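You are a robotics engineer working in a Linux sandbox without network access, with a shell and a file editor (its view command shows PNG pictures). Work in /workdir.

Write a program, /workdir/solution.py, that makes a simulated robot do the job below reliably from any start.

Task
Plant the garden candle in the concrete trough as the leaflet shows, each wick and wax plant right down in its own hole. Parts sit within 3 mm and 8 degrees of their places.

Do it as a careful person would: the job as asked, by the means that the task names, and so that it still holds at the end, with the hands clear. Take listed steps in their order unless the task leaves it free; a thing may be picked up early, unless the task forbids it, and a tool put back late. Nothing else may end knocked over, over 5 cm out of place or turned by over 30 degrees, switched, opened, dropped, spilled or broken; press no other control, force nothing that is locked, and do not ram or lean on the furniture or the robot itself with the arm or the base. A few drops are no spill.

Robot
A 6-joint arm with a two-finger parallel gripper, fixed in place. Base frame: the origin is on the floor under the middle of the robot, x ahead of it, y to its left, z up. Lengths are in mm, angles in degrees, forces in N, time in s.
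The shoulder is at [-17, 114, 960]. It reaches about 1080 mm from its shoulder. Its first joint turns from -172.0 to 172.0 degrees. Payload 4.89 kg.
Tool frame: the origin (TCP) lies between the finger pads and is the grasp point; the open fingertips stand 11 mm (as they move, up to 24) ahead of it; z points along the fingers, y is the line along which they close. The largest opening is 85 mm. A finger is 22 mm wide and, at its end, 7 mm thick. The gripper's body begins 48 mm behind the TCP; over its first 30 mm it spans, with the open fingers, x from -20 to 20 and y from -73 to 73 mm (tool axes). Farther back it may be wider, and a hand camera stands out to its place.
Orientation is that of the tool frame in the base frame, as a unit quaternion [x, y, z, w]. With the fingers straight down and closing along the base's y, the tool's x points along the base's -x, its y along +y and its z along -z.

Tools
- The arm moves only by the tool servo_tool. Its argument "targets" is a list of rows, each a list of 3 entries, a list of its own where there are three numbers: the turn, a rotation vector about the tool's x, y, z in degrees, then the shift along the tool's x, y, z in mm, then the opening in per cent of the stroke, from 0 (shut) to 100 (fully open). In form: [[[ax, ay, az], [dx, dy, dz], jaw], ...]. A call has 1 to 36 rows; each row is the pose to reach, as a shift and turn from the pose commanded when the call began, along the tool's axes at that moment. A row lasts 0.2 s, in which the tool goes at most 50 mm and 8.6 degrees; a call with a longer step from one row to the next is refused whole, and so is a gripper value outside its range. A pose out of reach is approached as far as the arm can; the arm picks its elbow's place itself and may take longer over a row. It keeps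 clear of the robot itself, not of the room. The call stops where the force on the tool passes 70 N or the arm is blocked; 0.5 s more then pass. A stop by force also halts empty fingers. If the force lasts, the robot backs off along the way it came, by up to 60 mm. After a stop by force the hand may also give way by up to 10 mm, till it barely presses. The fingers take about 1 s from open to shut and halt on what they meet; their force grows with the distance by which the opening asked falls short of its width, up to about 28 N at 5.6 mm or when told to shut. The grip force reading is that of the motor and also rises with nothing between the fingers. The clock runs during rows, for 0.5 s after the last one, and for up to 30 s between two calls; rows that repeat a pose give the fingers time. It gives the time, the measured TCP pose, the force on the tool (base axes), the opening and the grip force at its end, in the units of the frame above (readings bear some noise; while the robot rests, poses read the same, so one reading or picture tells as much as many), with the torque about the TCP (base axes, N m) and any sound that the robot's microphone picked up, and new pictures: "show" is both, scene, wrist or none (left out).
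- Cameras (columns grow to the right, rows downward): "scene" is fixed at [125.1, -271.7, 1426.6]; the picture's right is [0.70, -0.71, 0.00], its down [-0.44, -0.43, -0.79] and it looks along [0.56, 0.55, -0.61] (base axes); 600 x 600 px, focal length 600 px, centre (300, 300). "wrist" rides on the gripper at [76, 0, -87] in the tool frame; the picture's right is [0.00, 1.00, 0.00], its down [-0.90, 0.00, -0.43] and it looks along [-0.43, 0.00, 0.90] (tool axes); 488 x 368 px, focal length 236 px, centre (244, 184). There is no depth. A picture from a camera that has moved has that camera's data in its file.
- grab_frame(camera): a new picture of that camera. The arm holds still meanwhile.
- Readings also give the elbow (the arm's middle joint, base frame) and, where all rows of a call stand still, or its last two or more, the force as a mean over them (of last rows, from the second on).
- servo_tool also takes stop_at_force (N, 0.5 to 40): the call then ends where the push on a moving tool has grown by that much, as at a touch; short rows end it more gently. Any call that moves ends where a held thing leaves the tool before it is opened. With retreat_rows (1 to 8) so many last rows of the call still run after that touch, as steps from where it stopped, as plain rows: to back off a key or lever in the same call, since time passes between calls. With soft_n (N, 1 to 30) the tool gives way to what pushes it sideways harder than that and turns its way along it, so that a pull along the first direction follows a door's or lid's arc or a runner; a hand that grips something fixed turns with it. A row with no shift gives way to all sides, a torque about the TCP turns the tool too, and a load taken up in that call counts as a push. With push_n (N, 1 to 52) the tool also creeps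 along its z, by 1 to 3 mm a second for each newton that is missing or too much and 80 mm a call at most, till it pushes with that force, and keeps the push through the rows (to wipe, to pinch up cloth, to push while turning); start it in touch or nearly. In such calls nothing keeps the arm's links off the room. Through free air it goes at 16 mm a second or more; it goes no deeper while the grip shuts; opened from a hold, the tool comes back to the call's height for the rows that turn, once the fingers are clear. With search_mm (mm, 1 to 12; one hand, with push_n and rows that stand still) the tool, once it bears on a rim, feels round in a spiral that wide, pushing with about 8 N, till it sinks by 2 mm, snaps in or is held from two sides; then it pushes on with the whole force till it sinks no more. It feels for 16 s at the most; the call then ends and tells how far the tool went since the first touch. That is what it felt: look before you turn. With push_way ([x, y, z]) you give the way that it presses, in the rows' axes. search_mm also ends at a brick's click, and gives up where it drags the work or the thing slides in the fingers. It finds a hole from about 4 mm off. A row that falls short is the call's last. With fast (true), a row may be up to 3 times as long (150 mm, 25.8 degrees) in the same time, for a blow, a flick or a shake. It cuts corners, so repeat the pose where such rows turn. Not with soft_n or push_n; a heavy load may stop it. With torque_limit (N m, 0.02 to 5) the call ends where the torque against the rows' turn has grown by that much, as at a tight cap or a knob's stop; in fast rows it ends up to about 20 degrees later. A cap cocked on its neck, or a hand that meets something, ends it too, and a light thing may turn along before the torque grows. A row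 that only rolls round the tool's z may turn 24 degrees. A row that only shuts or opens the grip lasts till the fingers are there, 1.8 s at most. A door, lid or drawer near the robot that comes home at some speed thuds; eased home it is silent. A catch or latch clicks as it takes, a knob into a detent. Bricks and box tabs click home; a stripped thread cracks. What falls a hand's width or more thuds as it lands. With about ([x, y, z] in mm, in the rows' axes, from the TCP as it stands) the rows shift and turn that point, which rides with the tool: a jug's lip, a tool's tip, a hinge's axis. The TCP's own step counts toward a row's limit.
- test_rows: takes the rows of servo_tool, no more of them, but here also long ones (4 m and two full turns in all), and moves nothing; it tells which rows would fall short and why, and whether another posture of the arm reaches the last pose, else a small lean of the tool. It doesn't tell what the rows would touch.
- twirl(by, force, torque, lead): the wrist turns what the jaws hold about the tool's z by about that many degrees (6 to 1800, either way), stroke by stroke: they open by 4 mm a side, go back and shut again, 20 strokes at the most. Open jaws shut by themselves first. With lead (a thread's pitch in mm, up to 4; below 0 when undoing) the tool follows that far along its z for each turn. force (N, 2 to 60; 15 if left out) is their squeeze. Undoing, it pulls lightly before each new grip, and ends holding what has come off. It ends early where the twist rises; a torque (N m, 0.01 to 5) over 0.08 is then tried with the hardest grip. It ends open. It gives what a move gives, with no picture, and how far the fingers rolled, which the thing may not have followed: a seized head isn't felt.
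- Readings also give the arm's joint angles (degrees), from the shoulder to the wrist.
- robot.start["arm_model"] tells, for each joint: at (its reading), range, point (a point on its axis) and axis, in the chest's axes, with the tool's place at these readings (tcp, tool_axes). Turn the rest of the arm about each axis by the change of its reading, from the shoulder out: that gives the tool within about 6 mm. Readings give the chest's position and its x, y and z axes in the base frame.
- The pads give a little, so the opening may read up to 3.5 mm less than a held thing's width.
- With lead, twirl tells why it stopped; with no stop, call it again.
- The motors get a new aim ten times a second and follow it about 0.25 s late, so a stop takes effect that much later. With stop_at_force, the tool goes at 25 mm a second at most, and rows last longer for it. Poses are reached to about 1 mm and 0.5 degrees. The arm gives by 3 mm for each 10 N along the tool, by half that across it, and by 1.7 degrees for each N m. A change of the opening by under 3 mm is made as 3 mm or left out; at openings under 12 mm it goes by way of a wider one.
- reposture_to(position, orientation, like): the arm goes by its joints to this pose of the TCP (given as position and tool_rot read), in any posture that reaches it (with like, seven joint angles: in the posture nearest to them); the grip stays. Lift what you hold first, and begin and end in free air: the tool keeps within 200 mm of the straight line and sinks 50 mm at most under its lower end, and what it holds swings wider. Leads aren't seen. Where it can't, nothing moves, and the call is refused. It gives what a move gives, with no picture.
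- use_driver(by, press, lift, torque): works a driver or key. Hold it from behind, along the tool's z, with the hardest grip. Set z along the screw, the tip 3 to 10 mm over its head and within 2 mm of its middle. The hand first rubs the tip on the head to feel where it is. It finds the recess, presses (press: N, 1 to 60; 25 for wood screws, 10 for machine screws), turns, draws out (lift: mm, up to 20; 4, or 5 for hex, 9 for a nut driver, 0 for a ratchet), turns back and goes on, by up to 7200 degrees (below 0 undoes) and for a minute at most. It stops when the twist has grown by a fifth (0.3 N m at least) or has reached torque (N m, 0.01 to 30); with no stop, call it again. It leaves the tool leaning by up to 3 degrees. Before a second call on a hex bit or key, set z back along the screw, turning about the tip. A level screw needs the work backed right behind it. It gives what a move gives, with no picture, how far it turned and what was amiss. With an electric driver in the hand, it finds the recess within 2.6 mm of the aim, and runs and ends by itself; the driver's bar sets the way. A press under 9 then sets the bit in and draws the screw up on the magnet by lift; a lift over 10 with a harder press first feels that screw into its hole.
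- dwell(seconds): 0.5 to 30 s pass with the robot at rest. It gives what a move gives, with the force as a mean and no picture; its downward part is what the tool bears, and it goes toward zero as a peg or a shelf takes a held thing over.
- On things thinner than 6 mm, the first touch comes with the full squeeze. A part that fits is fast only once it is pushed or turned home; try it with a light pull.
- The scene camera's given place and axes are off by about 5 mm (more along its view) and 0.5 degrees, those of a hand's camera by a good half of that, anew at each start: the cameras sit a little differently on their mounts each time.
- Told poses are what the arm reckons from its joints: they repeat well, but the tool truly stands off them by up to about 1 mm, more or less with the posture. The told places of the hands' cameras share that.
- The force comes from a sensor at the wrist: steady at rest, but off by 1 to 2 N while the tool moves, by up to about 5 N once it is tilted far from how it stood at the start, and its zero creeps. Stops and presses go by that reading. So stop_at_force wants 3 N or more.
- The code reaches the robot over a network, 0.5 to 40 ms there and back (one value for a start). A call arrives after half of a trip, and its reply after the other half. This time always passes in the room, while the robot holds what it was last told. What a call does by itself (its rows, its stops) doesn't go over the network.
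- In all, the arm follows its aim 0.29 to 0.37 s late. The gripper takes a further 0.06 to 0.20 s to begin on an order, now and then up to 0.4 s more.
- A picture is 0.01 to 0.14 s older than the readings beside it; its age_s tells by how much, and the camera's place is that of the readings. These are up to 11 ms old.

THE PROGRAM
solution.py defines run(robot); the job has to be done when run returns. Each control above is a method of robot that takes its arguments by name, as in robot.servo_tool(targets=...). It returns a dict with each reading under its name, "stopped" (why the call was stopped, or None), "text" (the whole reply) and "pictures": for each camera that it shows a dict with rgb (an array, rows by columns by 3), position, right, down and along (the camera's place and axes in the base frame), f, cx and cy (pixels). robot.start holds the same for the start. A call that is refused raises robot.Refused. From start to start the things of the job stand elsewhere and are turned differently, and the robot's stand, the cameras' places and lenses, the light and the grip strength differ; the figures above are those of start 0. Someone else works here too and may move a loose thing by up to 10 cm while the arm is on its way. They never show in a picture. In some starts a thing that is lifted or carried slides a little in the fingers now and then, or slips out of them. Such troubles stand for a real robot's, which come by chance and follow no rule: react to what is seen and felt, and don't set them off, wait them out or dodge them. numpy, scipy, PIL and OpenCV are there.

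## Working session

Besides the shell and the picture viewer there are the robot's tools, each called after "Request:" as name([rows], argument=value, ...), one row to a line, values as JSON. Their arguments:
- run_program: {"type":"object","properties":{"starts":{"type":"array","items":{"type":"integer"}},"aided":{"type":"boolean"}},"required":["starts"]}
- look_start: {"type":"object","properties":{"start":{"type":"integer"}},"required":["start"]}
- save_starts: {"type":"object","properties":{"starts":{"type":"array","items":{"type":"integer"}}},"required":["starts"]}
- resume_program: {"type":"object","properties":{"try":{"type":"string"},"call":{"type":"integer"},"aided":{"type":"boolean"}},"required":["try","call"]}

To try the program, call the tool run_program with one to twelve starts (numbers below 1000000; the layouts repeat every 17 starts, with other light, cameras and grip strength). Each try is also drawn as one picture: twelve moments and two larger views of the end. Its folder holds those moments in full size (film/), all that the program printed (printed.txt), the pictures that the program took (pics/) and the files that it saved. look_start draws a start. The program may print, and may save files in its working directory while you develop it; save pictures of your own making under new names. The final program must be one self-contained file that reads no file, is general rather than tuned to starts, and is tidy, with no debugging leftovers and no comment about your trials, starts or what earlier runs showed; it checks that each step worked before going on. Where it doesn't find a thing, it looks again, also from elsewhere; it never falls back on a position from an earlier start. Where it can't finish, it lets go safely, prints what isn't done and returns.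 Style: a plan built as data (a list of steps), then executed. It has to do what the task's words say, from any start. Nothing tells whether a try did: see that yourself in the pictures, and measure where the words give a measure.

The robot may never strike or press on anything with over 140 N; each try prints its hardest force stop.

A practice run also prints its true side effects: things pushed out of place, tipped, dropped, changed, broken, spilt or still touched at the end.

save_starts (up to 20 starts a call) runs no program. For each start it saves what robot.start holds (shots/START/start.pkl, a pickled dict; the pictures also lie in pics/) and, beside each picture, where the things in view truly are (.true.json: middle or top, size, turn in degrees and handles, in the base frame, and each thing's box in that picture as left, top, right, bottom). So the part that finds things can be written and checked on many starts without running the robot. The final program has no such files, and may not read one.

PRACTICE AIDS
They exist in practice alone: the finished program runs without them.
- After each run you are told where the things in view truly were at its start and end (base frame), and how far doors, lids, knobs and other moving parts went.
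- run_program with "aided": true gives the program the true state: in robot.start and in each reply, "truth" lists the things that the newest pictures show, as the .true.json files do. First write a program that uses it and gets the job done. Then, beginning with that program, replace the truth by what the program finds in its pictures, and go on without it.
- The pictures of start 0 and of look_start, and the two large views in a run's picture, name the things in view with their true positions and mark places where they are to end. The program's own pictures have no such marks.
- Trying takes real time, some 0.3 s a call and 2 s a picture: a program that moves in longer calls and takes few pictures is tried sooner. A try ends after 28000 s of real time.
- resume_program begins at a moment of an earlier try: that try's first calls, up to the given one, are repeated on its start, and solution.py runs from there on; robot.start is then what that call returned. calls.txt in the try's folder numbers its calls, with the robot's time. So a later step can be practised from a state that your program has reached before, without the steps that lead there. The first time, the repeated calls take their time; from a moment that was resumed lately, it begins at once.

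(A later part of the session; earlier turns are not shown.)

Request:
run_program(starts=[0,2,3,7,8,9,10,11,12,14,15,16], aided=true)

```text
start 0: the program ran to its end; ended at 504 s after 204 calls; force stops 0; side effects: none; picture: runs/010_start0/film.png
truly, at the start (base frame, mm): concrete candle trough middle [816.0, 220.0, 763.0], turned -95.0 degrees; tall wax cactus middle [687.0, 313.0, 775.0], turned 107.0 degrees; purple wax rosette middle [606.0, -72.0, 759.0], turned 71.0 degrees; round wax cactus middle [966.0, 495.0, 764.0], turned -84.0 degrees; orange wax rosette middle [646.0, 401.0, 759.0], turned -171.0 degrees; pink wax bloom middle [589.0, 205.0, 759.0], turned 123.0 degrees; teal wax rosette middle [745.0, -61.0, 756.0], turned -35.0 degrees; yellow wax bloom middle [659.0, 195.0, 759.0], turned -174.0 degrees; wooden tube wick middle [733.0, 532.0, 771.0], turned -84.0 degrees; wooden tube wick middle [739.0, 475.0, 771.0], turned -84.0 degrees; plant board middle [736.0, 504.0, 750.0], turned -84.0 degrees
truly, at the end (base frame, mm): concrete candle trough middle [816.0, 220.0, 763.0], turned -95.0 degrees; tall wax cactus middle [850.0, 298.0, 803.0], turned 107.0 degrees; purple wax rosette middle [846.0, 245.0, 787.0], turned 116.0 degrees; round wax cactus middle [841.0, 192.0, 792.0], turned -174.0 degrees; orange wax rosette middle [836.0, 138.0, 787.0], turned -165.0 degrees; pink wax bloom middle [799.0, 315.0, 787.0], turned 48.0 degrees; teal wax rosette middle [791.0, 222.0, 787.0], turned 14.0 degrees; yellow wax bloom middle [782.0, 130.0, 787.0], turned -159.0 degrees; wooden tube wick middle [807.0, 269.0, 792.0], turned -97.0 degrees; wooden tube wick middle [799.0, 175.0, 792.0], turned -99.0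 degrees
truly, parts that move: brown carton left wall turns from 90 (shut) to 0 (open) degrees: 2 at the start, 2 to 2 on the way, 2 at the end; brown carton left bottom flap turns from 90 (shut) to 0 (open) degrees: 0 at the start, 0 to 0 on the way, 0 at the end; brown carton front bottom flap turns from 90 (shut) to 0 (open) degrees: 0 at the start, 0 to 0 on the way, 0 at the end; brown carton left top flap turns from 90 (shut) to 0 (open) degrees: 0 at the start, 0 to 0 on the way, 0 at the end
>> All wicks and plants are in their holes.

start 2: the program ran to its end; ended at 2218 s after 672 calls; force stops 0; side effects: none; picture: runs/010_start2/film.png
truly, at the start (base frame, mm): concrete candle trough middle [679.0, 255.0, 763.0], turned -76.0 degrees; tall wax cactus middle [588.0, 86.0, 775.0], turned 55.0 degrees; purple wax rosette middle [601.0, 12.0, 759.0], turned -138.0 degrees; round wax cactus middle [693.0, 605.0, 764.0], turned -54.0 degrees; orange wax rosette middle [514.0, 524.0, 759.0], turned -11.0 degrees; pink wax bloom middle [513.0, 233.0, 759.0], turned 163.0 degrees; teal wax rosette middle [827.0, -158.0, 760.0], turned 4.0 degrees; yellow wax bloom middle [598.0, 562.0, 759.0], turned 115.0 degrees; wooden tube wick middle [658.0, 494.0, 771.0], turned -90.0 degrees; wooden tube wick middle [658.0, 436.0, 771.0], turned -90.0 degrees; plant board middle [658.0, 465.0, 750.0], turned -90.0 degrees; garden candle leaflet middle [886.0, 336.0, 873.0], turned -90.0 degrees
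truly, at the end (base frame, mm): concrete candle trough middle [679.0, 255.0, 763.0], turned -76.0 degrees; tall wax cactus middle [686.0, 340.0, 803.0], turned 85.0 degrees; purple wax rosette middle [698.0, 287.0, 787.0], turned -150.0 degrees; round wax cactus middle [711.0, 235.0, 792.0], turned -83.0 degrees; orange wax rosette middle [724.0, 184.0, 787.0], turned -41.0 degrees; pink wax bloom middle [632.0, 339.0, 787.0], turned -70.0 degrees; yellow wax bloom middle [676.0, 159.0, 787.0], turned -36.0 degrees; wooden tube wick middle [654.0, 297.0, 792.0], turned -105.0 degrees; wooden tube wick middle [676.0, 206.0, 792.0], turned -120.0 degrees; plant board middle [658.0, 465.0, 750.0], turned -90.0 degrees
truly, parts that move: brown carton left bottom flap turns from 90 (shut) to 0 (open) degrees: 0 at the start, 0 to 0 on the way, 0 at the end; brown carton front bottom flap turns from 90 (shut) to 0 (open) degrees: 0 at the start, 0 to 0 on the way, 0 at the end; brown carton left top flap turns from 90 (shut) to 0 (open) degrees: 0 at the start, 0 to 0 on the way, 0 at the end; brown carton left wall turns from 90 (shut) to 0 (open) degrees: 2 at the start, 2 to 2 on the way, 2 at the end; brown carton front top flap turns from 90 (shut) to 0 (open) degrees: 0 at the start, 0 to 0 on the way, 0 at the end; brown carton back wall turns from 90 (shut) to 0 (open) degrees: 178 at the start, 178 to 178 on the way, 178 at the end; brown carton back top flap turns from 90 (shut) to 0 (open) degrees: 0 at the start, 0 to 0 on the way, 0 at the end; brown carton back bottom flap turns from 90 (shut) to 0 (open) degrees: 0 at the start, 0 to 0 on the way, 0 at the end
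>> Not done: teal rosette

start 3: the program ran to its end; ended at 627 s after 245 calls; force stops 0; side effects: none; picture: runs/010_start3/film.png
truly, at the start (base frame, mm): concrete candle trough middle [753.0, 278.0, 763.0], turned -90.0 degrees; tall wax cactus middle [576.0, 38.0, 775.0], turned 131.0 degrees; purple wax rosette middle [577.0, 207.0, 759.0], turned 170.0 degrees; round wax cactus middle [733.0, 654.0, 759.0], turned -33.0 degrees; orange wax rosette middle [597.0, 332.0, 759.0], turned -150.0 degrees; pink wax bloom middle [603.0, -31.0, 759.0], turned 126.0 degrees; teal wax rosette middle [646.0, 185.0, 759.0], turned -75.0 degrees; yellow wax bloom middle [585.0, 422.0, 759.0], turned 75.0 degrees; wooden tube wick middle [653.0, 579.0, 771.0], turned -96.0 degrees; wooden tube wick middle [647.0, 521.0, 771.0], turned -96.0 degrees
truly, at the end (base frame, mm): concrete candle trough middle [753.0, 279.0, 763.0], turned -90.0 degrees; tall wax cactus middle [780.0, 358.0, 803.0], turned 161.0 degrees; purple wax rosette middle [779.0, 306.0, 787.0], turned 125.0 degrees; round wax cactus middle [780.0, 251.0, 792.0], turned 15.0 degrees; orange wax rosette middle [780.0, 198.0, 787.0], turned 165.0 degrees; pink wax bloom middle [727.0, 372.0, 787.0], turned -99.0 degrees; teal wax rosette middle [727.0, 279.0, 787.0], turned -119.0 degrees; yellow wax bloom middle [727.0, 186.0, 787.0], turned 0.0 degrees; wooden tube wick middle [738.0, 231.0, 792.0], turned -124.0 degrees; wooden tube wick middle [739.0, 325.0, 792.0], turned -126.0 degrees; plant board middle [708.0, 65.0, 750.0], turned -90.0 degrees
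truly, parts that move: brown carton left bottom flap turns from 90 (shut) to 0 (open) degrees: 0 at the start, 0 to 0 on the way, 0 at the end; brown carton front bottom flap turns from 90 (shut) to 0 (open) degrees: 0 at the start, 0 to 0 on the way, 0 at the end; brown carton left wall turns from 90 (shut) to 0 (open) degrees: 2 at the start, 2 to 2 on the way, 2 at the end; brown carton left top flap turns from 90 (shut) to 0 (open) degrees: 0 at the start, 0 to 0 on the way, 0 at the end; brown carton front top flap turns from 90 (shut) to 0 (open) degrees: 0 at the start, 0 to 0 on the way, 0 at the end
>> All wicks and plants are in their holes.

start 7: the program ran to its end; ended at 1119 s after 370 calls; force stops 0; side effects: none; picture: runs/010_start7/film.png
truly, at the start (base frame, mm): concrete candle trough middle [769.0, 260.0, 763.0], turned -90.0 degrees; tall wax cactus middle [818.0, -104.0, 775.0], turned 102.0 degrees; purple wax rosette middle [726.0, -102.0, 761.0], turned 157.0 degrees; round wax cactus middle [657.0, 208.0, 764.0], turned 145.0 degrees; orange wax rosette middle [712.0, 612.0, 759.0], turned -156.0 degrees; pink wax bloom middle [555.0, 94.0, 759.0], turned -128.0 degrees; teal wax rosette middle [809.0, 109.0, 759.0], turned 5.0 degrees; yellow wax bloom middle [557.0, 304.0, 759.0], turned -125.0 degrees; wooden tube wick middle [743.0, 512.0, 771.0], turned -82.0 degrees; wooden tube wick middle [752.0, 454.0, 771.0], turned -82.0 degrees; pink melt box middle [623.0, -235.0, 757.0], turned -4.0 degrees; blue taper box middle [648.0, -150.0, 753.0], turned 2.0 degrees; brown carton left bottom flap middle [593.0, -375.0, 748.0], turned to 0.0 degrees (shut 90.0, open 0.0); brown carton front bottom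 flap middle [589.0, -405.0, 742.0], turned to 0.0 degrees (shut 90.0, open 0.0)
truly, at the end (base frame, mm): concrete candle trough middle [770.0, 260.0, 763.0], turned -90.0 degrees; tall wax cactus middle [796.0, 341.0, 803.0], turned 132.0 degrees; purple wax rosette middle [797.0, 288.0, 787.0], turned -29.0 degrees; round wax cactus middle [797.0, 233.0, 792.0], turned 70.0 degrees; orange wax rosette middle [798.0, 180.0, 787.0], turned -82.0 degrees; pink wax bloom middle [743.0, 352.0, 787.0], turned -157.0 degrees; teal wax rosette middle [744.0, 260.0, 787.0], turned 136.0 degrees; yellow wax bloom middle [745.0, 167.0, 787.0], turned -155.0 degrees; wooden tube wick middle [707.0, 408.0, 744.0], turned -93.0 degrees; wooden tube wick middle [756.0, 213.0, 792.0], turned -76.0 degrees
truly, parts that move: brown carton left bottom flap turns from 90 (shut) to 0 (open) degrees: 0 at the start, 0 to 0 on the way, 0 at the end; brown carton front bottom flap turns from 90 (shut) to 0 (open) degrees: 0 at the start, 0 to 0 on the way, 0 at the end; brown carton left top flap turns from 90 (shut) to 0 (open) degrees: 0 at the start, 0 to 0 on the way, 0 at the end; brown carton left wall turns from 90 (shut) to 0 (open) degrees: 2 at the start, 2 to 2 on the way, 2 at the end
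>> Not done: left wick

start 8: the program ran to its end; ended at 536 s after 220 calls; force stops 0; side effects: none; picture: runs/010_start8/film.png
truly, at the start (base frame, mm): concrete candle trough middle [664.0, 317.0, 763.0], turned 179.0 degrees; tall wax cactus middle [790.0, 95.0, 775.0], turned 12.0 degrees; purple wax rosette middle [663.0, 209.0, 759.0], turned 173.0 degrees; round wax cactus middle [696.0, 135.0, 764.0], turned 28.0 degrees; orange wax rosette middle [518.0, 473.0, 759.0], turned -29.0 degrees; pink wax bloom middle [523.0, 204.0, 759.0], turned 27.0 degrees; teal wax rosette middle [552.0, 115.0, 759.0], turned -111.0 degrees; yellow wax bloom middle [881.0, 496.0, 758.0], turned 83.0 degrees; wooden tube wick middle [716.0, 516.0, 771.0], turned -97.0 degrees; wooden tube wick middle [709.0, 458.0, 771.0], turned -97.0 degrees
truly, at the end (base frame, mm): concrete candle trough middle [665.0, 317.0, 763.0], turned 179.0 degrees; tall wax cactus middle [744.0, 289.0, 803.0], turned 27.0 degrees; purple wax rosette middle [691.0, 290.0, 787.0], turned 52.0 degrees; round wax cactus middle [637.0, 290.0, 792.0], turned -1.0 degrees; orange wax rosette middle [584.0, 291.0, 787.0], turned 15.0 degrees; pink wax bloom middle [758.0, 341.0, 787.0], turned 72.0 degrees; teal wax rosette middle [665.0, 343.0, 787.0], turned -81.0 degrees; yellow wax bloom middle [572.0, 344.0, 787.0], turned -150.0 degrees; wooden tube wick middle [712.0, 330.0, 792.0], turned -106.0 degrees; wooden tube wick middle [618.0, 332.0, 792.0], turned -98.0 degrees; plant board middle [658.0, 15.0, 750.0], turned -90.0 degrees
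truly, parts that move: brown carton left bottom flap turns from 90 (shut) to 0 (open) degrees: 0 at the start, 0 to 0 on the way, 0 at the end; brown carton front bottom flap turns from 90 (shut) to 0 (open) degrees: 0 at the start, 0 to 0 on the way, 0 at the end; brown carton left top flap turns from 90 (shut) to 0 (open) degrees: 0 at the start, 0 to 0 on the way, 0 at the end; brown carton left wall turns from 90 (shut) to 0 (open) degrees: 2 at the start, 2 to 2 on the way, 2 at the end
>> All wicks and plants are in their holes.

start 9: the program ran to its end; ended at 534 s after 214 calls; force stops 0; side effects: none; picture: runs/010_start9/film.png
truly, at the start (base frame, mm): concrete candle trough middle [700.0, 236.0, 763.0], turned -172.0 degrees; tall wax cactus middle [880.0, 11.0, 752.0], turned 88.0 degrees; purple wax rosette middle [615.0, -13.0, 759.0], turned -104.0 degrees; round wax cactus middle [610.0, 561.0, 764.0], turned 180.0 degrees; orange wax rosette middle [775.0, 554.0, 759.0], turned -91.0 degrees; pink wax bloom middle [691.0, 88.0, 766.0], turned 93.0 degrees; teal wax rosette middle [557.0, 57.0, 759.0], turned -176.0 degrees; yellow wax bloom middle [586.0, 445.0, 759.0], turned -11.0 degrees; wooden tube wick middle [740.0, 440.0, 771.0], turned -92.0 degrees; wooden tube wick middle [738.0, 382.0, 771.0], turned -92.0 degrees; plant board middle [749.0, 57.0, 750.0], turned -92.0 degrees; blue taper box middle [648.0, -100.0, 753.0], turned 2.0 degrees; pink melt box middle [623.0, -185.0, 757.0], turned -4.0 degrees
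truly, at the end (base frame, mm): concrete candle trough middle [700.0, 236.0, 763.0], turned -172.0 degrees; tall wax cactus middle [783.0, 222.0, 803.0], turned -164.0 degrees; purple wax rosette middle [731.0, 214.0, 787.0], turned -119.0 degrees; round wax cactus middle [677.0, 205.0, 792.0], turned 165.0 degrees; orange wax rosette middle [625.0, 199.0, 787.0], turned 179.0 degrees; pink wax bloom middle [788.0, 276.0, 787.0], turned -12.0 degrees; teal wax rosette middle [696.0, 262.0, 787.0], turned -86.0 degrees; yellow wax bloom middle [604.0, 248.0, 787.0], turned -56.0 degrees; wooden tube wick middle [744.0, 257.0, 792.0], turned -136.0 degrees; wooden tube wick middle [652.0, 243.0, 792.0], turned -90.0 degrees
truly, parts that move: brown carton left bottom flap turns from 90 (shut) to 0 (open) degrees: 0 at the start, 0 to 0 on the way, 0 at the end; brown carton front bottom flap turns from 90 (shut) to 0 (open) degrees: 0 at the start, 0 to 0 on the way, 0 at the end; brown carton left wall turns from 90 (shut) to 0 (open) degrees: 2 at the start, 2 to 2 on the way, 2 at the end; brown carton left top flap turns from 90 (shut) to 0 (open) degrees: 0 at the start, 0 to 0 on the way, 0 at the end
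>> All wicks and plants are in their holes.

start 10: the program ran to its end; ended at 588 s after 231 calls; force stops 0; side effects: none; picture: runs/010_start10/film.png
truly, at the start (base frame, mm): concrete candle trough middle [706.0, 215.0, 763.0], turned -91.0 degrees; tall wax cactus middle [610.0, 243.0, 775.0], turned -18.0 degrees; purple wax rosette middle [504.0, 220.0, 759.0], turned 170.0 degrees; round wax cactus middle [610.0, 617.0, 764.0], turned -60.0 degrees; orange wax rosette middle [531.0, 397.0, 759.0], turned -16.0 degrees; pink wax bloom middle [584.0, -103.0, 758.0], turned 24.0 degrees; teal wax rosette middle [585.0, 316.0, 759.0], turned -27.0 degrees; yellow wax bloom middle [724.0, 360.0, 759.0], turned -174.0 degrees; wooden tube wick middle [665.0, 482.0, 771.0], turned -91.0 degrees; wooden tube wick middle [664.0, 424.0, 771.0], turned -91.0 degrees
truly, at the end (base frame, mm): concrete candle trough middle [706.0, 215.0, 763.0], turned -91.0 degrees; tall wax cactus middle [734.0, 294.0, 803.0], turned -18.0 degrees; purple wax rosette middle [733.0, 241.0, 787.0], turned -70.0 degrees; round wax cactus middle [733.0, 187.0, 792.0], turned -105.0 degrees; orange wax rosette middle [732.0, 134.0, 787.0], turned -151.0 degrees; pink wax bloom middle [681.0, 308.0, 787.0], turned 30.0 degrees; teal wax rosette middle [680.0, 215.0, 787.0], turned -180.0 degrees; yellow wax bloom middle [679.0, 122.0, 787.0], turned -60.0 degrees; wooden tube wick middle [693.0, 262.0, 792.0], turned -107.0 degrees; wooden tube wick middle [692.0, 168.0, 792.0], turned -121.0 degrees; plant board middle [586.0, -3.0, 750.0], turned -77.0 degrees; plant board middle [664.0, 453.0, 750.0], turned -91.0 degrees
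truly, parts that move: brown carton left bottom flap turns from 90 (shut) to 0 (open) degrees: 0 at the start, 0 to 0 on the way, 0 at the end; brown carton front bottom flap turns from 90 (shut) to 0 (open) degrees: 0 at the start, 0 to 0 on the way, 0 at the end; brown carton left top flap turns from 90 (shut) to 0 (open) degrees: 0 at the start, 0 to 0 on the way, 0 at the end; brown carton left wall turns from 90 (shut) to 0 (open) degrees: 2 at the start, 2 to 2 on the way, 2 at the end
>> All wicks and plants are in their holes.

start 11: the program ran to its end; ended at 562 s after 228 calls; force stops 0; side effects: none; picture: runs/010_start11/film.png
truly, at the start (base frame, mm): concrete candle trough middle [772.0, 243.0, 763.0], turned -89.0 degrees; tall wax cactus middle [803.0, -31.0, 752.0], turned 87.0 degrees; purple wax rosette middle [606.0, 159.0, 760.0], turned -169.0 degrees; round wax cactus middle [568.0, 465.0, 764.0], turned -166.0 degrees; orange wax rosette middle [733.0, 639.0, 759.0], turned -58.0 degrees; pink wax bloom middle [651.0, 230.0, 759.0], turned 94.0 degrees; teal wax rosette middle [582.0, -80.0, 759.0], turned 11.0 degrees; yellow wax bloom middle [573.0, 307.0, 759.0], turned 30.0 degrees; wooden tube wick middle [735.0, 514.0, 771.0], turned -86.0 degrees; wooden tube wick middle [740.0, 457.0, 771.0], turned -86.0 degrees; blue taper box middle [648.0, -150.0, 753.0], turned 2.0 degrees; pink melt box middle [623.0, -235.0, 757.0], turned -4.0 degrees; plant board middle [671.0, 19.0, 750.0], turned -93.0 degrees; brown carton left bottom flap middle [593.0, -375.0, 748.0], turned to 0.0 degrees (shut 90.0, open 0.0); white votive box middle [808.0, -205.0, 760.0], turned -82.0 degrees; brown carton left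 wall middle [678.0, -375.0, 748.0], turned to 2.0 degrees (shut 90.0, open 0.0)
truly, at the end (base frame, mm): concrete candle trough middle [772.0, 243.0, 763.0], turned -89.0 degrees; tall wax cactus middle [798.0, 323.0, 803.0], turned 136.0 degrees; purple wax rosette middle [798.0, 270.0, 787.0], turned -134.0 degrees; round wax cactus middle [799.0, 216.0, 792.0], turned -60.0 degrees; orange wax rosette middle [800.0, 164.0, 787.0], turned -37.0 degrees; pink wax bloom middle [744.0, 336.0, 787.0], turned 79.0 degrees; teal wax rosette middle [746.0, 243.0, 787.0], turned 20.0 degrees; yellow wax bloom middle [747.0, 150.0, 787.0], turned -135.0 degrees; wooden tube wick middle [757.0, 290.0, 792.0], turned -100.0 degrees; wooden tube wick middle [759.0, 196.0, 792.0], turned -100.0 degrees; plant board middle [671.0, 19.0, 750.0], turned -93.0 degrees
truly, parts that move: brown carton left bottom flap turns from 90 (shut) to 0 (open) degrees: 0 at the start, 0 to 0 on the way, 0 at the end; brown carton left wall turns from 90 (shut) to 0 (open) degrees: 2 at the start, 2 to 2 on the way, 2 at the end; brown carton left top flap turns from 90 (shut) to 0 (open) degrees: 0 at the start, 0 to 0 on the way, 0 at the end
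>> All wicks and plants are in their holes.

start 12: the program ran to its end; ended at 814 s after 261 calls; force stops 0; side effects: none; picture: runs/010_start12/film.png
truly, at the start (base frame, mm): concrete candle trough middle [544.0, 302.0, 763.0], turned 97.0 degrees; tall wax cactus middle [542.0, -16.0, 752.0], turned -13.0 degrees; purple wax rosette middle [414.0, 311.0, 759.0], turned -6.0 degrees; round wax cactus middle [661.0, 409.0, 764.0], turned -104.0 degrees; orange wax rosette middle [437.0, 603.0, 759.0], turned -35.0 degrees; pink wax bloom middle [441.0, 23.0, 759.0], turned -56.0 degrees; teal wax rosette middle [639.0, 201.0, 760.0], turned 162.0 degrees; yellow wax bloom middle [682.0, 618.0, 759.0], turned 17.0 degrees; wooden tube wick middle [558.0, 544.0, 771.0], turned -90.0 degrees; wooden tube wick middle [558.0, 486.0, 771.0], turned -90.0 degrees; plant board middle [605.0, 71.0, 750.0], turned -102.0 degrees; blue taper box middle [498.0, -100.0, 753.0], turned 2.0 degrees; white votive box middle [658.0, -155.0, 760.0], turned -82.0 degrees; pink melt box middle [473.0, -185.0, 757.0], turned -4.0 degrees; garden candle leaflet middle [818.0, 292.0, 873.0], turned -90.0 degrees
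truly, at the end (base frame, mm): concrete candle trough middle [544.0, 302.0, 763.0], turned 96.0 degrees; tall wax cactus middle [526.0, 219.0, 803.0], turned 159.0 degrees; purple wax rosette middle [520.0, 272.0, 787.0], turned 54.0 degrees; round wax cactus middle [514.0, 326.0, 792.0], turned 1.0 degrees; orange wax rosette middle [508.0, 378.0, 787.0], turned 75.0 degrees; pink wax bloom middle [580.0, 213.0, 787.0], turned 62.0 degrees; teal wax rosette middle [639.0, 201.0, 760.0], turned 162.0 degrees; yellow wax bloom middle [559.0, 397.0, 787.0], turned -13.0 degrees; wooden tube wick middle [553.0, 350.0, 792.0], turned -105.0 degrees; wooden tube wick middle [563.0, 256.0, 792.0], turned -120.0 degrees; plant board middle [605.0, 71.0, 750.0], turned -102.0 degrees; plant board middle [558.0, 515.0, 750.0], turned -90.0 degrees; blue taper box middle [498.0, -100.0, 753.0], turned 2.0 degrees; garden candle leaflet middle [818.0, 292.0, 873.0], turned -90.0 degrees
truly, parts that move: brown carton left bottom flap turns from 90 (shut) to 0 (open) degrees: 0 at the start, 0 to 0 on the way, 0 at the end; brown carton left wall turns from 90 (shut) to 0 (open) degrees: 2 at the start, 2 to 2 on the way, 2 at the end; brown carton left top flap turns from 90 (shut) to 0 (open) degrees: 0 at the start, 0 to 0 on the way, 0 at the end; brown carton front top flap turns from 90 (shut) to 0 (open) degrees: 0 at the start, 0 to 0 on the way, 0 at the end
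>> Not done: teal rosette

start 14: the program ran to its end; ended at 540 s after 221 calls; force stops 0; side effects: none; picture: runs/010_start14/film.png
truly, at the start (base frame, mm): concrete candle trough middle [612.0, 228.0, 763.0], turned -33.0 degrees; tall wax cactus middle [519.0, 56.0, 775.0], turned 22.0 degrees; purple wax rosette middle [825.0, -43.0, 760.0], turned 156.0 degrees; round wax cactus middle [775.0, 536.0, 764.0], turned 43.0 degrees; orange wax rosette middle [671.0, 555.0, 759.0], turned 45.0 degrees; pink wax bloom middle [503.0, -34.0, 759.0], turned -48.0 degrees; teal wax rosette middle [617.0, -82.0, 759.0], turned 72.0 degrees; yellow wax bloom middle [518.0, 555.0, 759.0], turned 123.0 degrees; wooden tube wick middle [643.0, 461.0, 771.0], turned -96.0 degrees; wooden tube wick middle [636.0, 403.0, 771.0], turned -96.0 degrees; plant board middle [639.0, 432.0, 750.0], turned -96.0 degrees
truly, at the end (base frame, mm): concrete candle trough middle [612.0, 228.0, 763.0], turned -33.0 degrees; tall wax cactus middle [560.0, 294.0, 803.0], turned 51.0 degrees; purple wax rosette middle [604.0, 266.0, 787.0], turned -106.0 degrees; round wax cactus middle [649.0, 236.0, 792.0], turned -2.0 degrees; orange wax rosette middle [693.0, 207.0, 787.0], turned 63.0 degrees; pink wax bloom middle [520.0, 257.0, 787.0], turned -19.0 degrees; teal wax rosette middle [598.0, 206.0, 787.0], turned 28.0 degrees; yellow wax bloom middle [675.0, 155.0, 787.0], turned 152.0 degrees; wooden tube wick middle [643.0, 190.0, 792.0], turned -112.0 degrees; wooden tube wick middle [565.0, 242.0, 792.0], turned -111.0 degrees; plant board middle [639.0, 432.0, 750.0], turned -96.0 degrees; plant board middle [658.0, 15.0, 750.0], turned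 -90.0 degrees
truly, parts that move: brown carton left bottom flap turns from 90 (shut) to 0 (open) degrees: 0 at the start, 0 to 0 on the way, 0 at the end; brown carton front bottom flap turns from 90 (shut) to 0 (open) degrees: 0 at the start, 0 to 0 on the way, 0 at the end; brown carton left top flap turns from 90 (shut) to 0 (open) degrees: 0 at the start, 0 to 0 on the way, 0 at the end; brown carton left wall turns from 90 (shut) to 0 (open) degrees: 2 at the start, 2 to 2 on the way, 2 at the end; brown carton front top flap turns from 90 (shut) to 0 (open) degrees: 0 at the start, 0 to 0 on the way, 0 at the end
>> All wicks and plants are in their holes.

start 15: the program ran to its end; ended at 549 s after 226 calls; force stops 0; side effects: none; picture: runs/010_start15/film.png
truly, at the start (base frame, mm): concrete candle trough middle [605.0, 393.0, 763.0], turned -165.0 degrees; tall wax cactus middle [692.0, 216.0, 775.0], turned 171.0 degrees; purple wax rosette middle [516.0, 229.0, 759.0], turned 67.0 degrees; round wax cactus middle [724.0, 667.0, 764.0], turned -103.0 degrees; orange wax rosette middle [574.0, 694.0, 759.0], turned -102.0 degrees; pink wax bloom middle [444.0, 66.0, 758.0], turned 83.0 degrees; teal wax rosette middle [666.0, 13.0, 759.0], turned -90.0 degrees; yellow wax bloom middle [723.0, 533.0, 759.0], turned -54.0 degrees; wooden tube wick middle [608.0, 594.0, 771.0], turned -90.0 degrees; wooden tube wick middle [608.0, 536.0, 771.0], turned -90.0 degrees; plant board middle [608.0, 115.0, 750.0], turned -90.0 degrees
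truly, at the end (base frame, mm): concrete candle trough middle [605.0, 393.0, 763.0], turned -165.0 degrees; tall wax cactus middle [689.0, 388.0, 803.0], turned -174.0 degrees; purple wax rosette middle [638.0, 374.0, 787.0], turned 112.0 degrees; round wax cactus middle [585.0, 360.0, 792.0], turned -45.0 degrees; orange wax rosette middle [535.0, 346.0, 787.0], turned -42.0 degrees; pink wax bloom middle [688.0, 443.0, 787.0], turned 134.0 degrees; teal wax rosette middle [598.0, 419.0, 787.0], turned -45.0 degrees; yellow wax bloom middle [508.0, 395.0, 787.0], turned -85.0 degrees; wooden tube wick middle [556.0, 395.0, 792.0], turned -105.0 degrees; wooden tube wick middle [647.0, 419.0, 792.0], turned -105.0 degrees; plant board middle [608.0, 115.0, 750.0], turned -90.0 degrees; blue taper box middle [548.0, -50.0, 753.0], turned 2.0 degrees
truly, parts that move: brown carton left bottom flap turns from 90 (shut) to 0 (open) degrees: 0 at the start, 0 to 0 on the way, 0 at the end; brown carton front bottom flap turns from 90 (shut) to 0 (open) degrees: 0 at the start, 0 to 0 on the way, 0 at the end; brown carton left wall turns from 90 (shut) to 0 (open) degrees: 2 at the start, 2 to 2 on the way, 2 at the end; brown carton left top flap turns from 90 (shut) to 0 (open) degrees: 0 at the start, 0 to 0 on the way, 0 at the end; brown carton front top flap turns from 90 (shut) to 0 (open) degrees: 0 at the start, 0 to 0 on the way, 0 at the end
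>> All wicks and plants are in their holes.

start 16: the program ran to its end; ended at 638 s after 253 calls; force stops 0; side effects: none; picture: runs/010_start16/film.png
truly, at the start (base frame, mm): concrete candle trough middle [699.0, 250.0, 763.0], turned 43.0 degrees; tall wax cactus middle [648.0, -88.0, 775.0], turned 161.0 degrees; purple wax rosette middle [723.0, 154.0, 760.0], turned -140.0 degrees; round wax cactus middle [568.0, 525.0, 764.0], turned -178.0 degrees; orange wax rosette middle [884.0, 485.0, 759.0], turned -158.0 degrees; pink wax bloom middle [795.0, -81.0, 759.0], turned 141.0 degrees; teal wax rosette middle [547.0, -17.0, 759.0], turned -28.0 degrees; yellow wax bloom middle [740.0, 593.0, 759.0], turned -120.0 degrees; wooden tube wick middle [708.0, 494.0, 771.0], turned -90.0 degrees; wooden tube wick middle [708.0, 436.0, 771.0], turned -90.0 degrees; blue taper box middle [648.0, -150.0, 753.0], turned 2.0 degrees; pink melt box middle [623.0, -235.0, 757.0], turned -4.0 degrees; plant board middle [715.0, 17.0, 750.0], turned -90.0 degrees; brown carton left bottom flap middle [593.0, -375.0, 748.0], turned to 0.0 degrees (shut 90.0, open 0.0)
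truly, at the end (base frame, mm): concrete candle trough middle [699.0, 250.0, 763.0], turned 43.0 degrees; tall wax cactus middle [622.0, 215.0, 803.0], turned -169.0 degrees; purple wax rosette middle [661.0, 251.0, 787.0], turned -29.0 degrees; round wax cactus middle [700.0, 288.0, 792.0], turned -163.0 degrees; orange wax rosette middle [739.0, 324.0, 787.0], turned 173.0 degrees; pink wax bloom middle [649.0, 167.0, 787.0], turned 51.0 degrees; teal wax rosette middle [717.0, 231.0, 787.0], turned 2.0 degrees; yellow wax bloom middle [785.0, 294.0, 787.0], turned 135.0 degrees; wooden tube wick middle [675.0, 207.0, 792.0], turned -105.0 degrees; wooden tube wick middle [743.0, 272.0, 792.0], turned -105.0 degrees
truly, parts that move: brown carton left bottom flap turns from 90 (shut) to 0 (open) degrees: 0 at the start, 0 to 0 on the way, 0 at the end; brown carton left wall turns from 90 (shut) to 0 (open) degrees: 2 at the start, 2 to 2 on the way, 2 at the end; brown carton left top flap turns from 90 (shut) to 0 (open) degrees: 0 at the start, 0 to 0 on the way, 0 at the end
>> All wicks and plants are in their holes.
```

```bash
cd /workdir && python dev/rep.py 010
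```

```text
010_start0 205 calls 504.4 s press -1.5 -1.0 OK | #88 SLID orange [ 0.7 -0.1  3.3]; #143 teal rosette tilt 45 k 73
010_start2 673 calls 2217.7 s press -0.8 -0.5 FAILED | #141 SEARCH teal r; #163 teal rosette: it is nowhere to be seen; #187 teal rosette: it is nowhere to be seen; #205 SEARCH teal r; #228 teal rosette: it is nowhere to be seen; #246 SEARCH teal r; #269 teal rosette: it is nowhere to be seen; #293 teal rosette: it is nowhere to be seen; #317 teal rosette: it is nowhere to be seen; #341 teal rosette: it is nowhere to be seen; #365 teal rosette: it is nowhere to be seen; #389 teal rosette: it is nowhere to be seen; #405 search yellow [0.4, 0.8, -0.1] 19s; #438 SEARCH yellow; #455 SEARCH yellow; #478 teal rosette: it is nowhere to be seen; #502 teal rosette: it is nowhere to be seen; #526 teal rosette: it is nowhere to be seen; #550 teal rosette: it is nowhere to be seen; #574 teal rosette: it is nowhere to be seen; #598 teal rosette: it is nowhere to be seen; #622 teal rosette: it is nowhere to be seen; #646 teal rosette: it is nowhere to be seen; #670 teal rosette: it is nowhere to be seen; #672 Not done: teal rosette
010_start3 246 calls 626.9 s press -0.4 0.2 OK | #59 round cactus tilt 121 k 4 rest 90; #73 round cactus tilt 87 k 43; #179 teal rosette tilt 140 k 0 rest 90; #180 teal rosette: it has been moved; #183 teal rosette tilt 135 k 0 rest 90; #184 teal rosette: it has been moved; #188 teal rosette tilt 136 k 1 rest 90; #202 teal rosette tilt 88 k 104
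010_start7 371 calls 1118.6 s press -2.8 -0.5 FAILED | #24 right wick: it slipped from the fingers; #25 SEARCH right ; #32 right wick: the fingers can't get at it; #37 right wick: the fingers can't get at it; #46 right wick: the fingers can't get at it; #51 right wick tilt 73 k 368; #69 right wick: its top is felt -2.8 mm from where it belongs; #74 right wick tilt 90 k 364; #100 left wick: the fingers can't get at it; #104 left wick: the fingers can't get at it; #108 left wick tilt 43 k 206; #109 left wick: it has been moved; #112 left wick: the fingers can't get at it; #118 left wick: the fingers can't get at it; #122 left wick: the fingers can't get at it; #126 left wick: the fingers can't get at it; #130 left wick: the fingers can't get at it; #134 left wick: the fingers can't get at it; #138 purple rosette tilt 157 k 4 rest 90; #152 purple rosette tilt 87 k 48; #238 teal rosette tilt 88 k 21 rest 48; #252 teal rosette tilt 45 k 82; #318 left wick: the fingers can't get at it; #322 left wick: the fingers can't get at it; #326 left wick: the fingers can't get at it; #330 left wick: the fingers can't get at it; #332 SEARCH yellow; #350 SEARCH yellow; #353 left wick: the pictures don't agree on where it is; #356 left wick: the fingers can't get at it; #360 left wick: the fingers can't get at it; #364 left wick: the fingers can't get at it; #368 left wick: the fingers can't get at it; #370 Not done: left wick
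010_start8 221 calls 536.0 s press -0.8 -0.5 OK | #35 SEARCH right ; #107 SLID orange [0.7 0.2 2.7]; #144 yellow bloom tilt 131 k 151 rest 90; #158 yellow bloom tilt 88 k 114; #164 SLID yellow [-2.1 -0.8  3.5]; #165 SLID yellow [-3.3  0.2  3.1]
010_start9 215 calls 534.0 s press -0.5 -0.0 OK | #53 right wick: it doesn't stand in its hole; #67 tall cactus tilt 89 k 257
010_start10 232 calls 588.5 s press -1.0 -0.6 OK | #140 yellow bloom tilt 113 k 153 rest 90; #154 yellow bloom tilt 89 k 43; #175 pink bloom tilt 130 k 4 rest 90; #189 pink bloom tilt 87 k 48; #209 teal rosette tilt 10 k 77; #220 search teal r [2.0, -0.3, -10.4] 5s
010_start11 229 calls 562.3 s press -0.7 -0.2 OK | #72 search round  [-1.0, -0.6, 0.1] 6s; #83 purple rosette tilt 135 k 151 rest 90; #97 purple rosette tilt 90 k 109; #119 tall cactus tilt 91 k 78; #131 search tall c [-0.8, -0.1, -10.8] 3s; #141 orange rosette tilt 9 k 79; #152 search orange [-0.3, 3.2, -9.9] 5s; #206 teal rosette tilt 9 k 77; #217 search teal r [0.7, 0.6, -10.1] 3s
010_start12 262 calls 814.4 s press -1.4 -1.1 FAILED | #58 tall cactus tilt 90 k 226; #70 search tall c [0.1, -2.0, -0.7] 19s; #103 orange rosette tilt 15 k 78; #109 SLID orange [-2.   0.2  1. ]; #114 search orange [0.8, -5.0, -7.2] 6s; #147 teal rosette: the fingers can't get at it; #151 teal rosette: the fingers can't get at it; #155 teal rosette: the fingers can't get at it; #159 teal rosette: the fingers can't get at it; #163 teal rosette: the fingers can't get at it; #167 teal rosette: the fingers can't get at it; #171 teal rosette: the fingers can't get at it; #175 teal rosette: the fingers can't get at it; #179 teal rosette: the fingers can't get at it; #228 teal rosette: the fingers can't get at it; #232 teal rosette: the fingers can't get at it; #236 teal rosette: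 the fingers can't get at it; #240 teal rosette: the fingers can't get at it; #244 teal rosette: the fingers can't get at it; #248 teal rosette: the fingers can't get at it; #252 teal rosette: the fingers can't get at it; #256 teal rosette: the fingers can't get at it; #260 teal rosette: the fingers can't get at it; #261 Not done: teal rosette
010_start14 222 calls 540.2 s press -0.7 -0.2 OK | #35 SEARCH right ; #61 purple rosette tilt 134 k 153 rest 90; #76 purple rosette tilt 89 k 48; #116 orange rosette tilt 10 k 78; #128 search orange [2.3, 0.5, -9.1] 6s
010_start15 227 calls 548.9 s press -0.4 -0.1 OK | #68 SLID round  [ 0.8 -0.   5.4]; #147 pink bloom tilt 129 k 11 rest 62; #161 pink bloom tilt 57 k 67; #167 SLID pink b [-3.3 -0.   3.3]; #172 search pink b [-2.2, -3.0, -12.6] 5s; #184 yellow bloom tilt 11 k 63; #195 search yellow [2.8, -1.1, -8.8] 6s
010_start16 254 calls 638.5 s press -1.0 -0.5 OK | #15 SEARCH left w; #38 SEARCH right ; #84 purple rosette tilt 134 k 147 rest 90; #97 purple rosette tilt 89 k 48; #168 yellow bloom: it slipped from the fingers; #169 SEARCH yellow; #175 yellow bloom tilt 110 k 138 rest 62; #190 yellow bloom tilt 53 k 104
```

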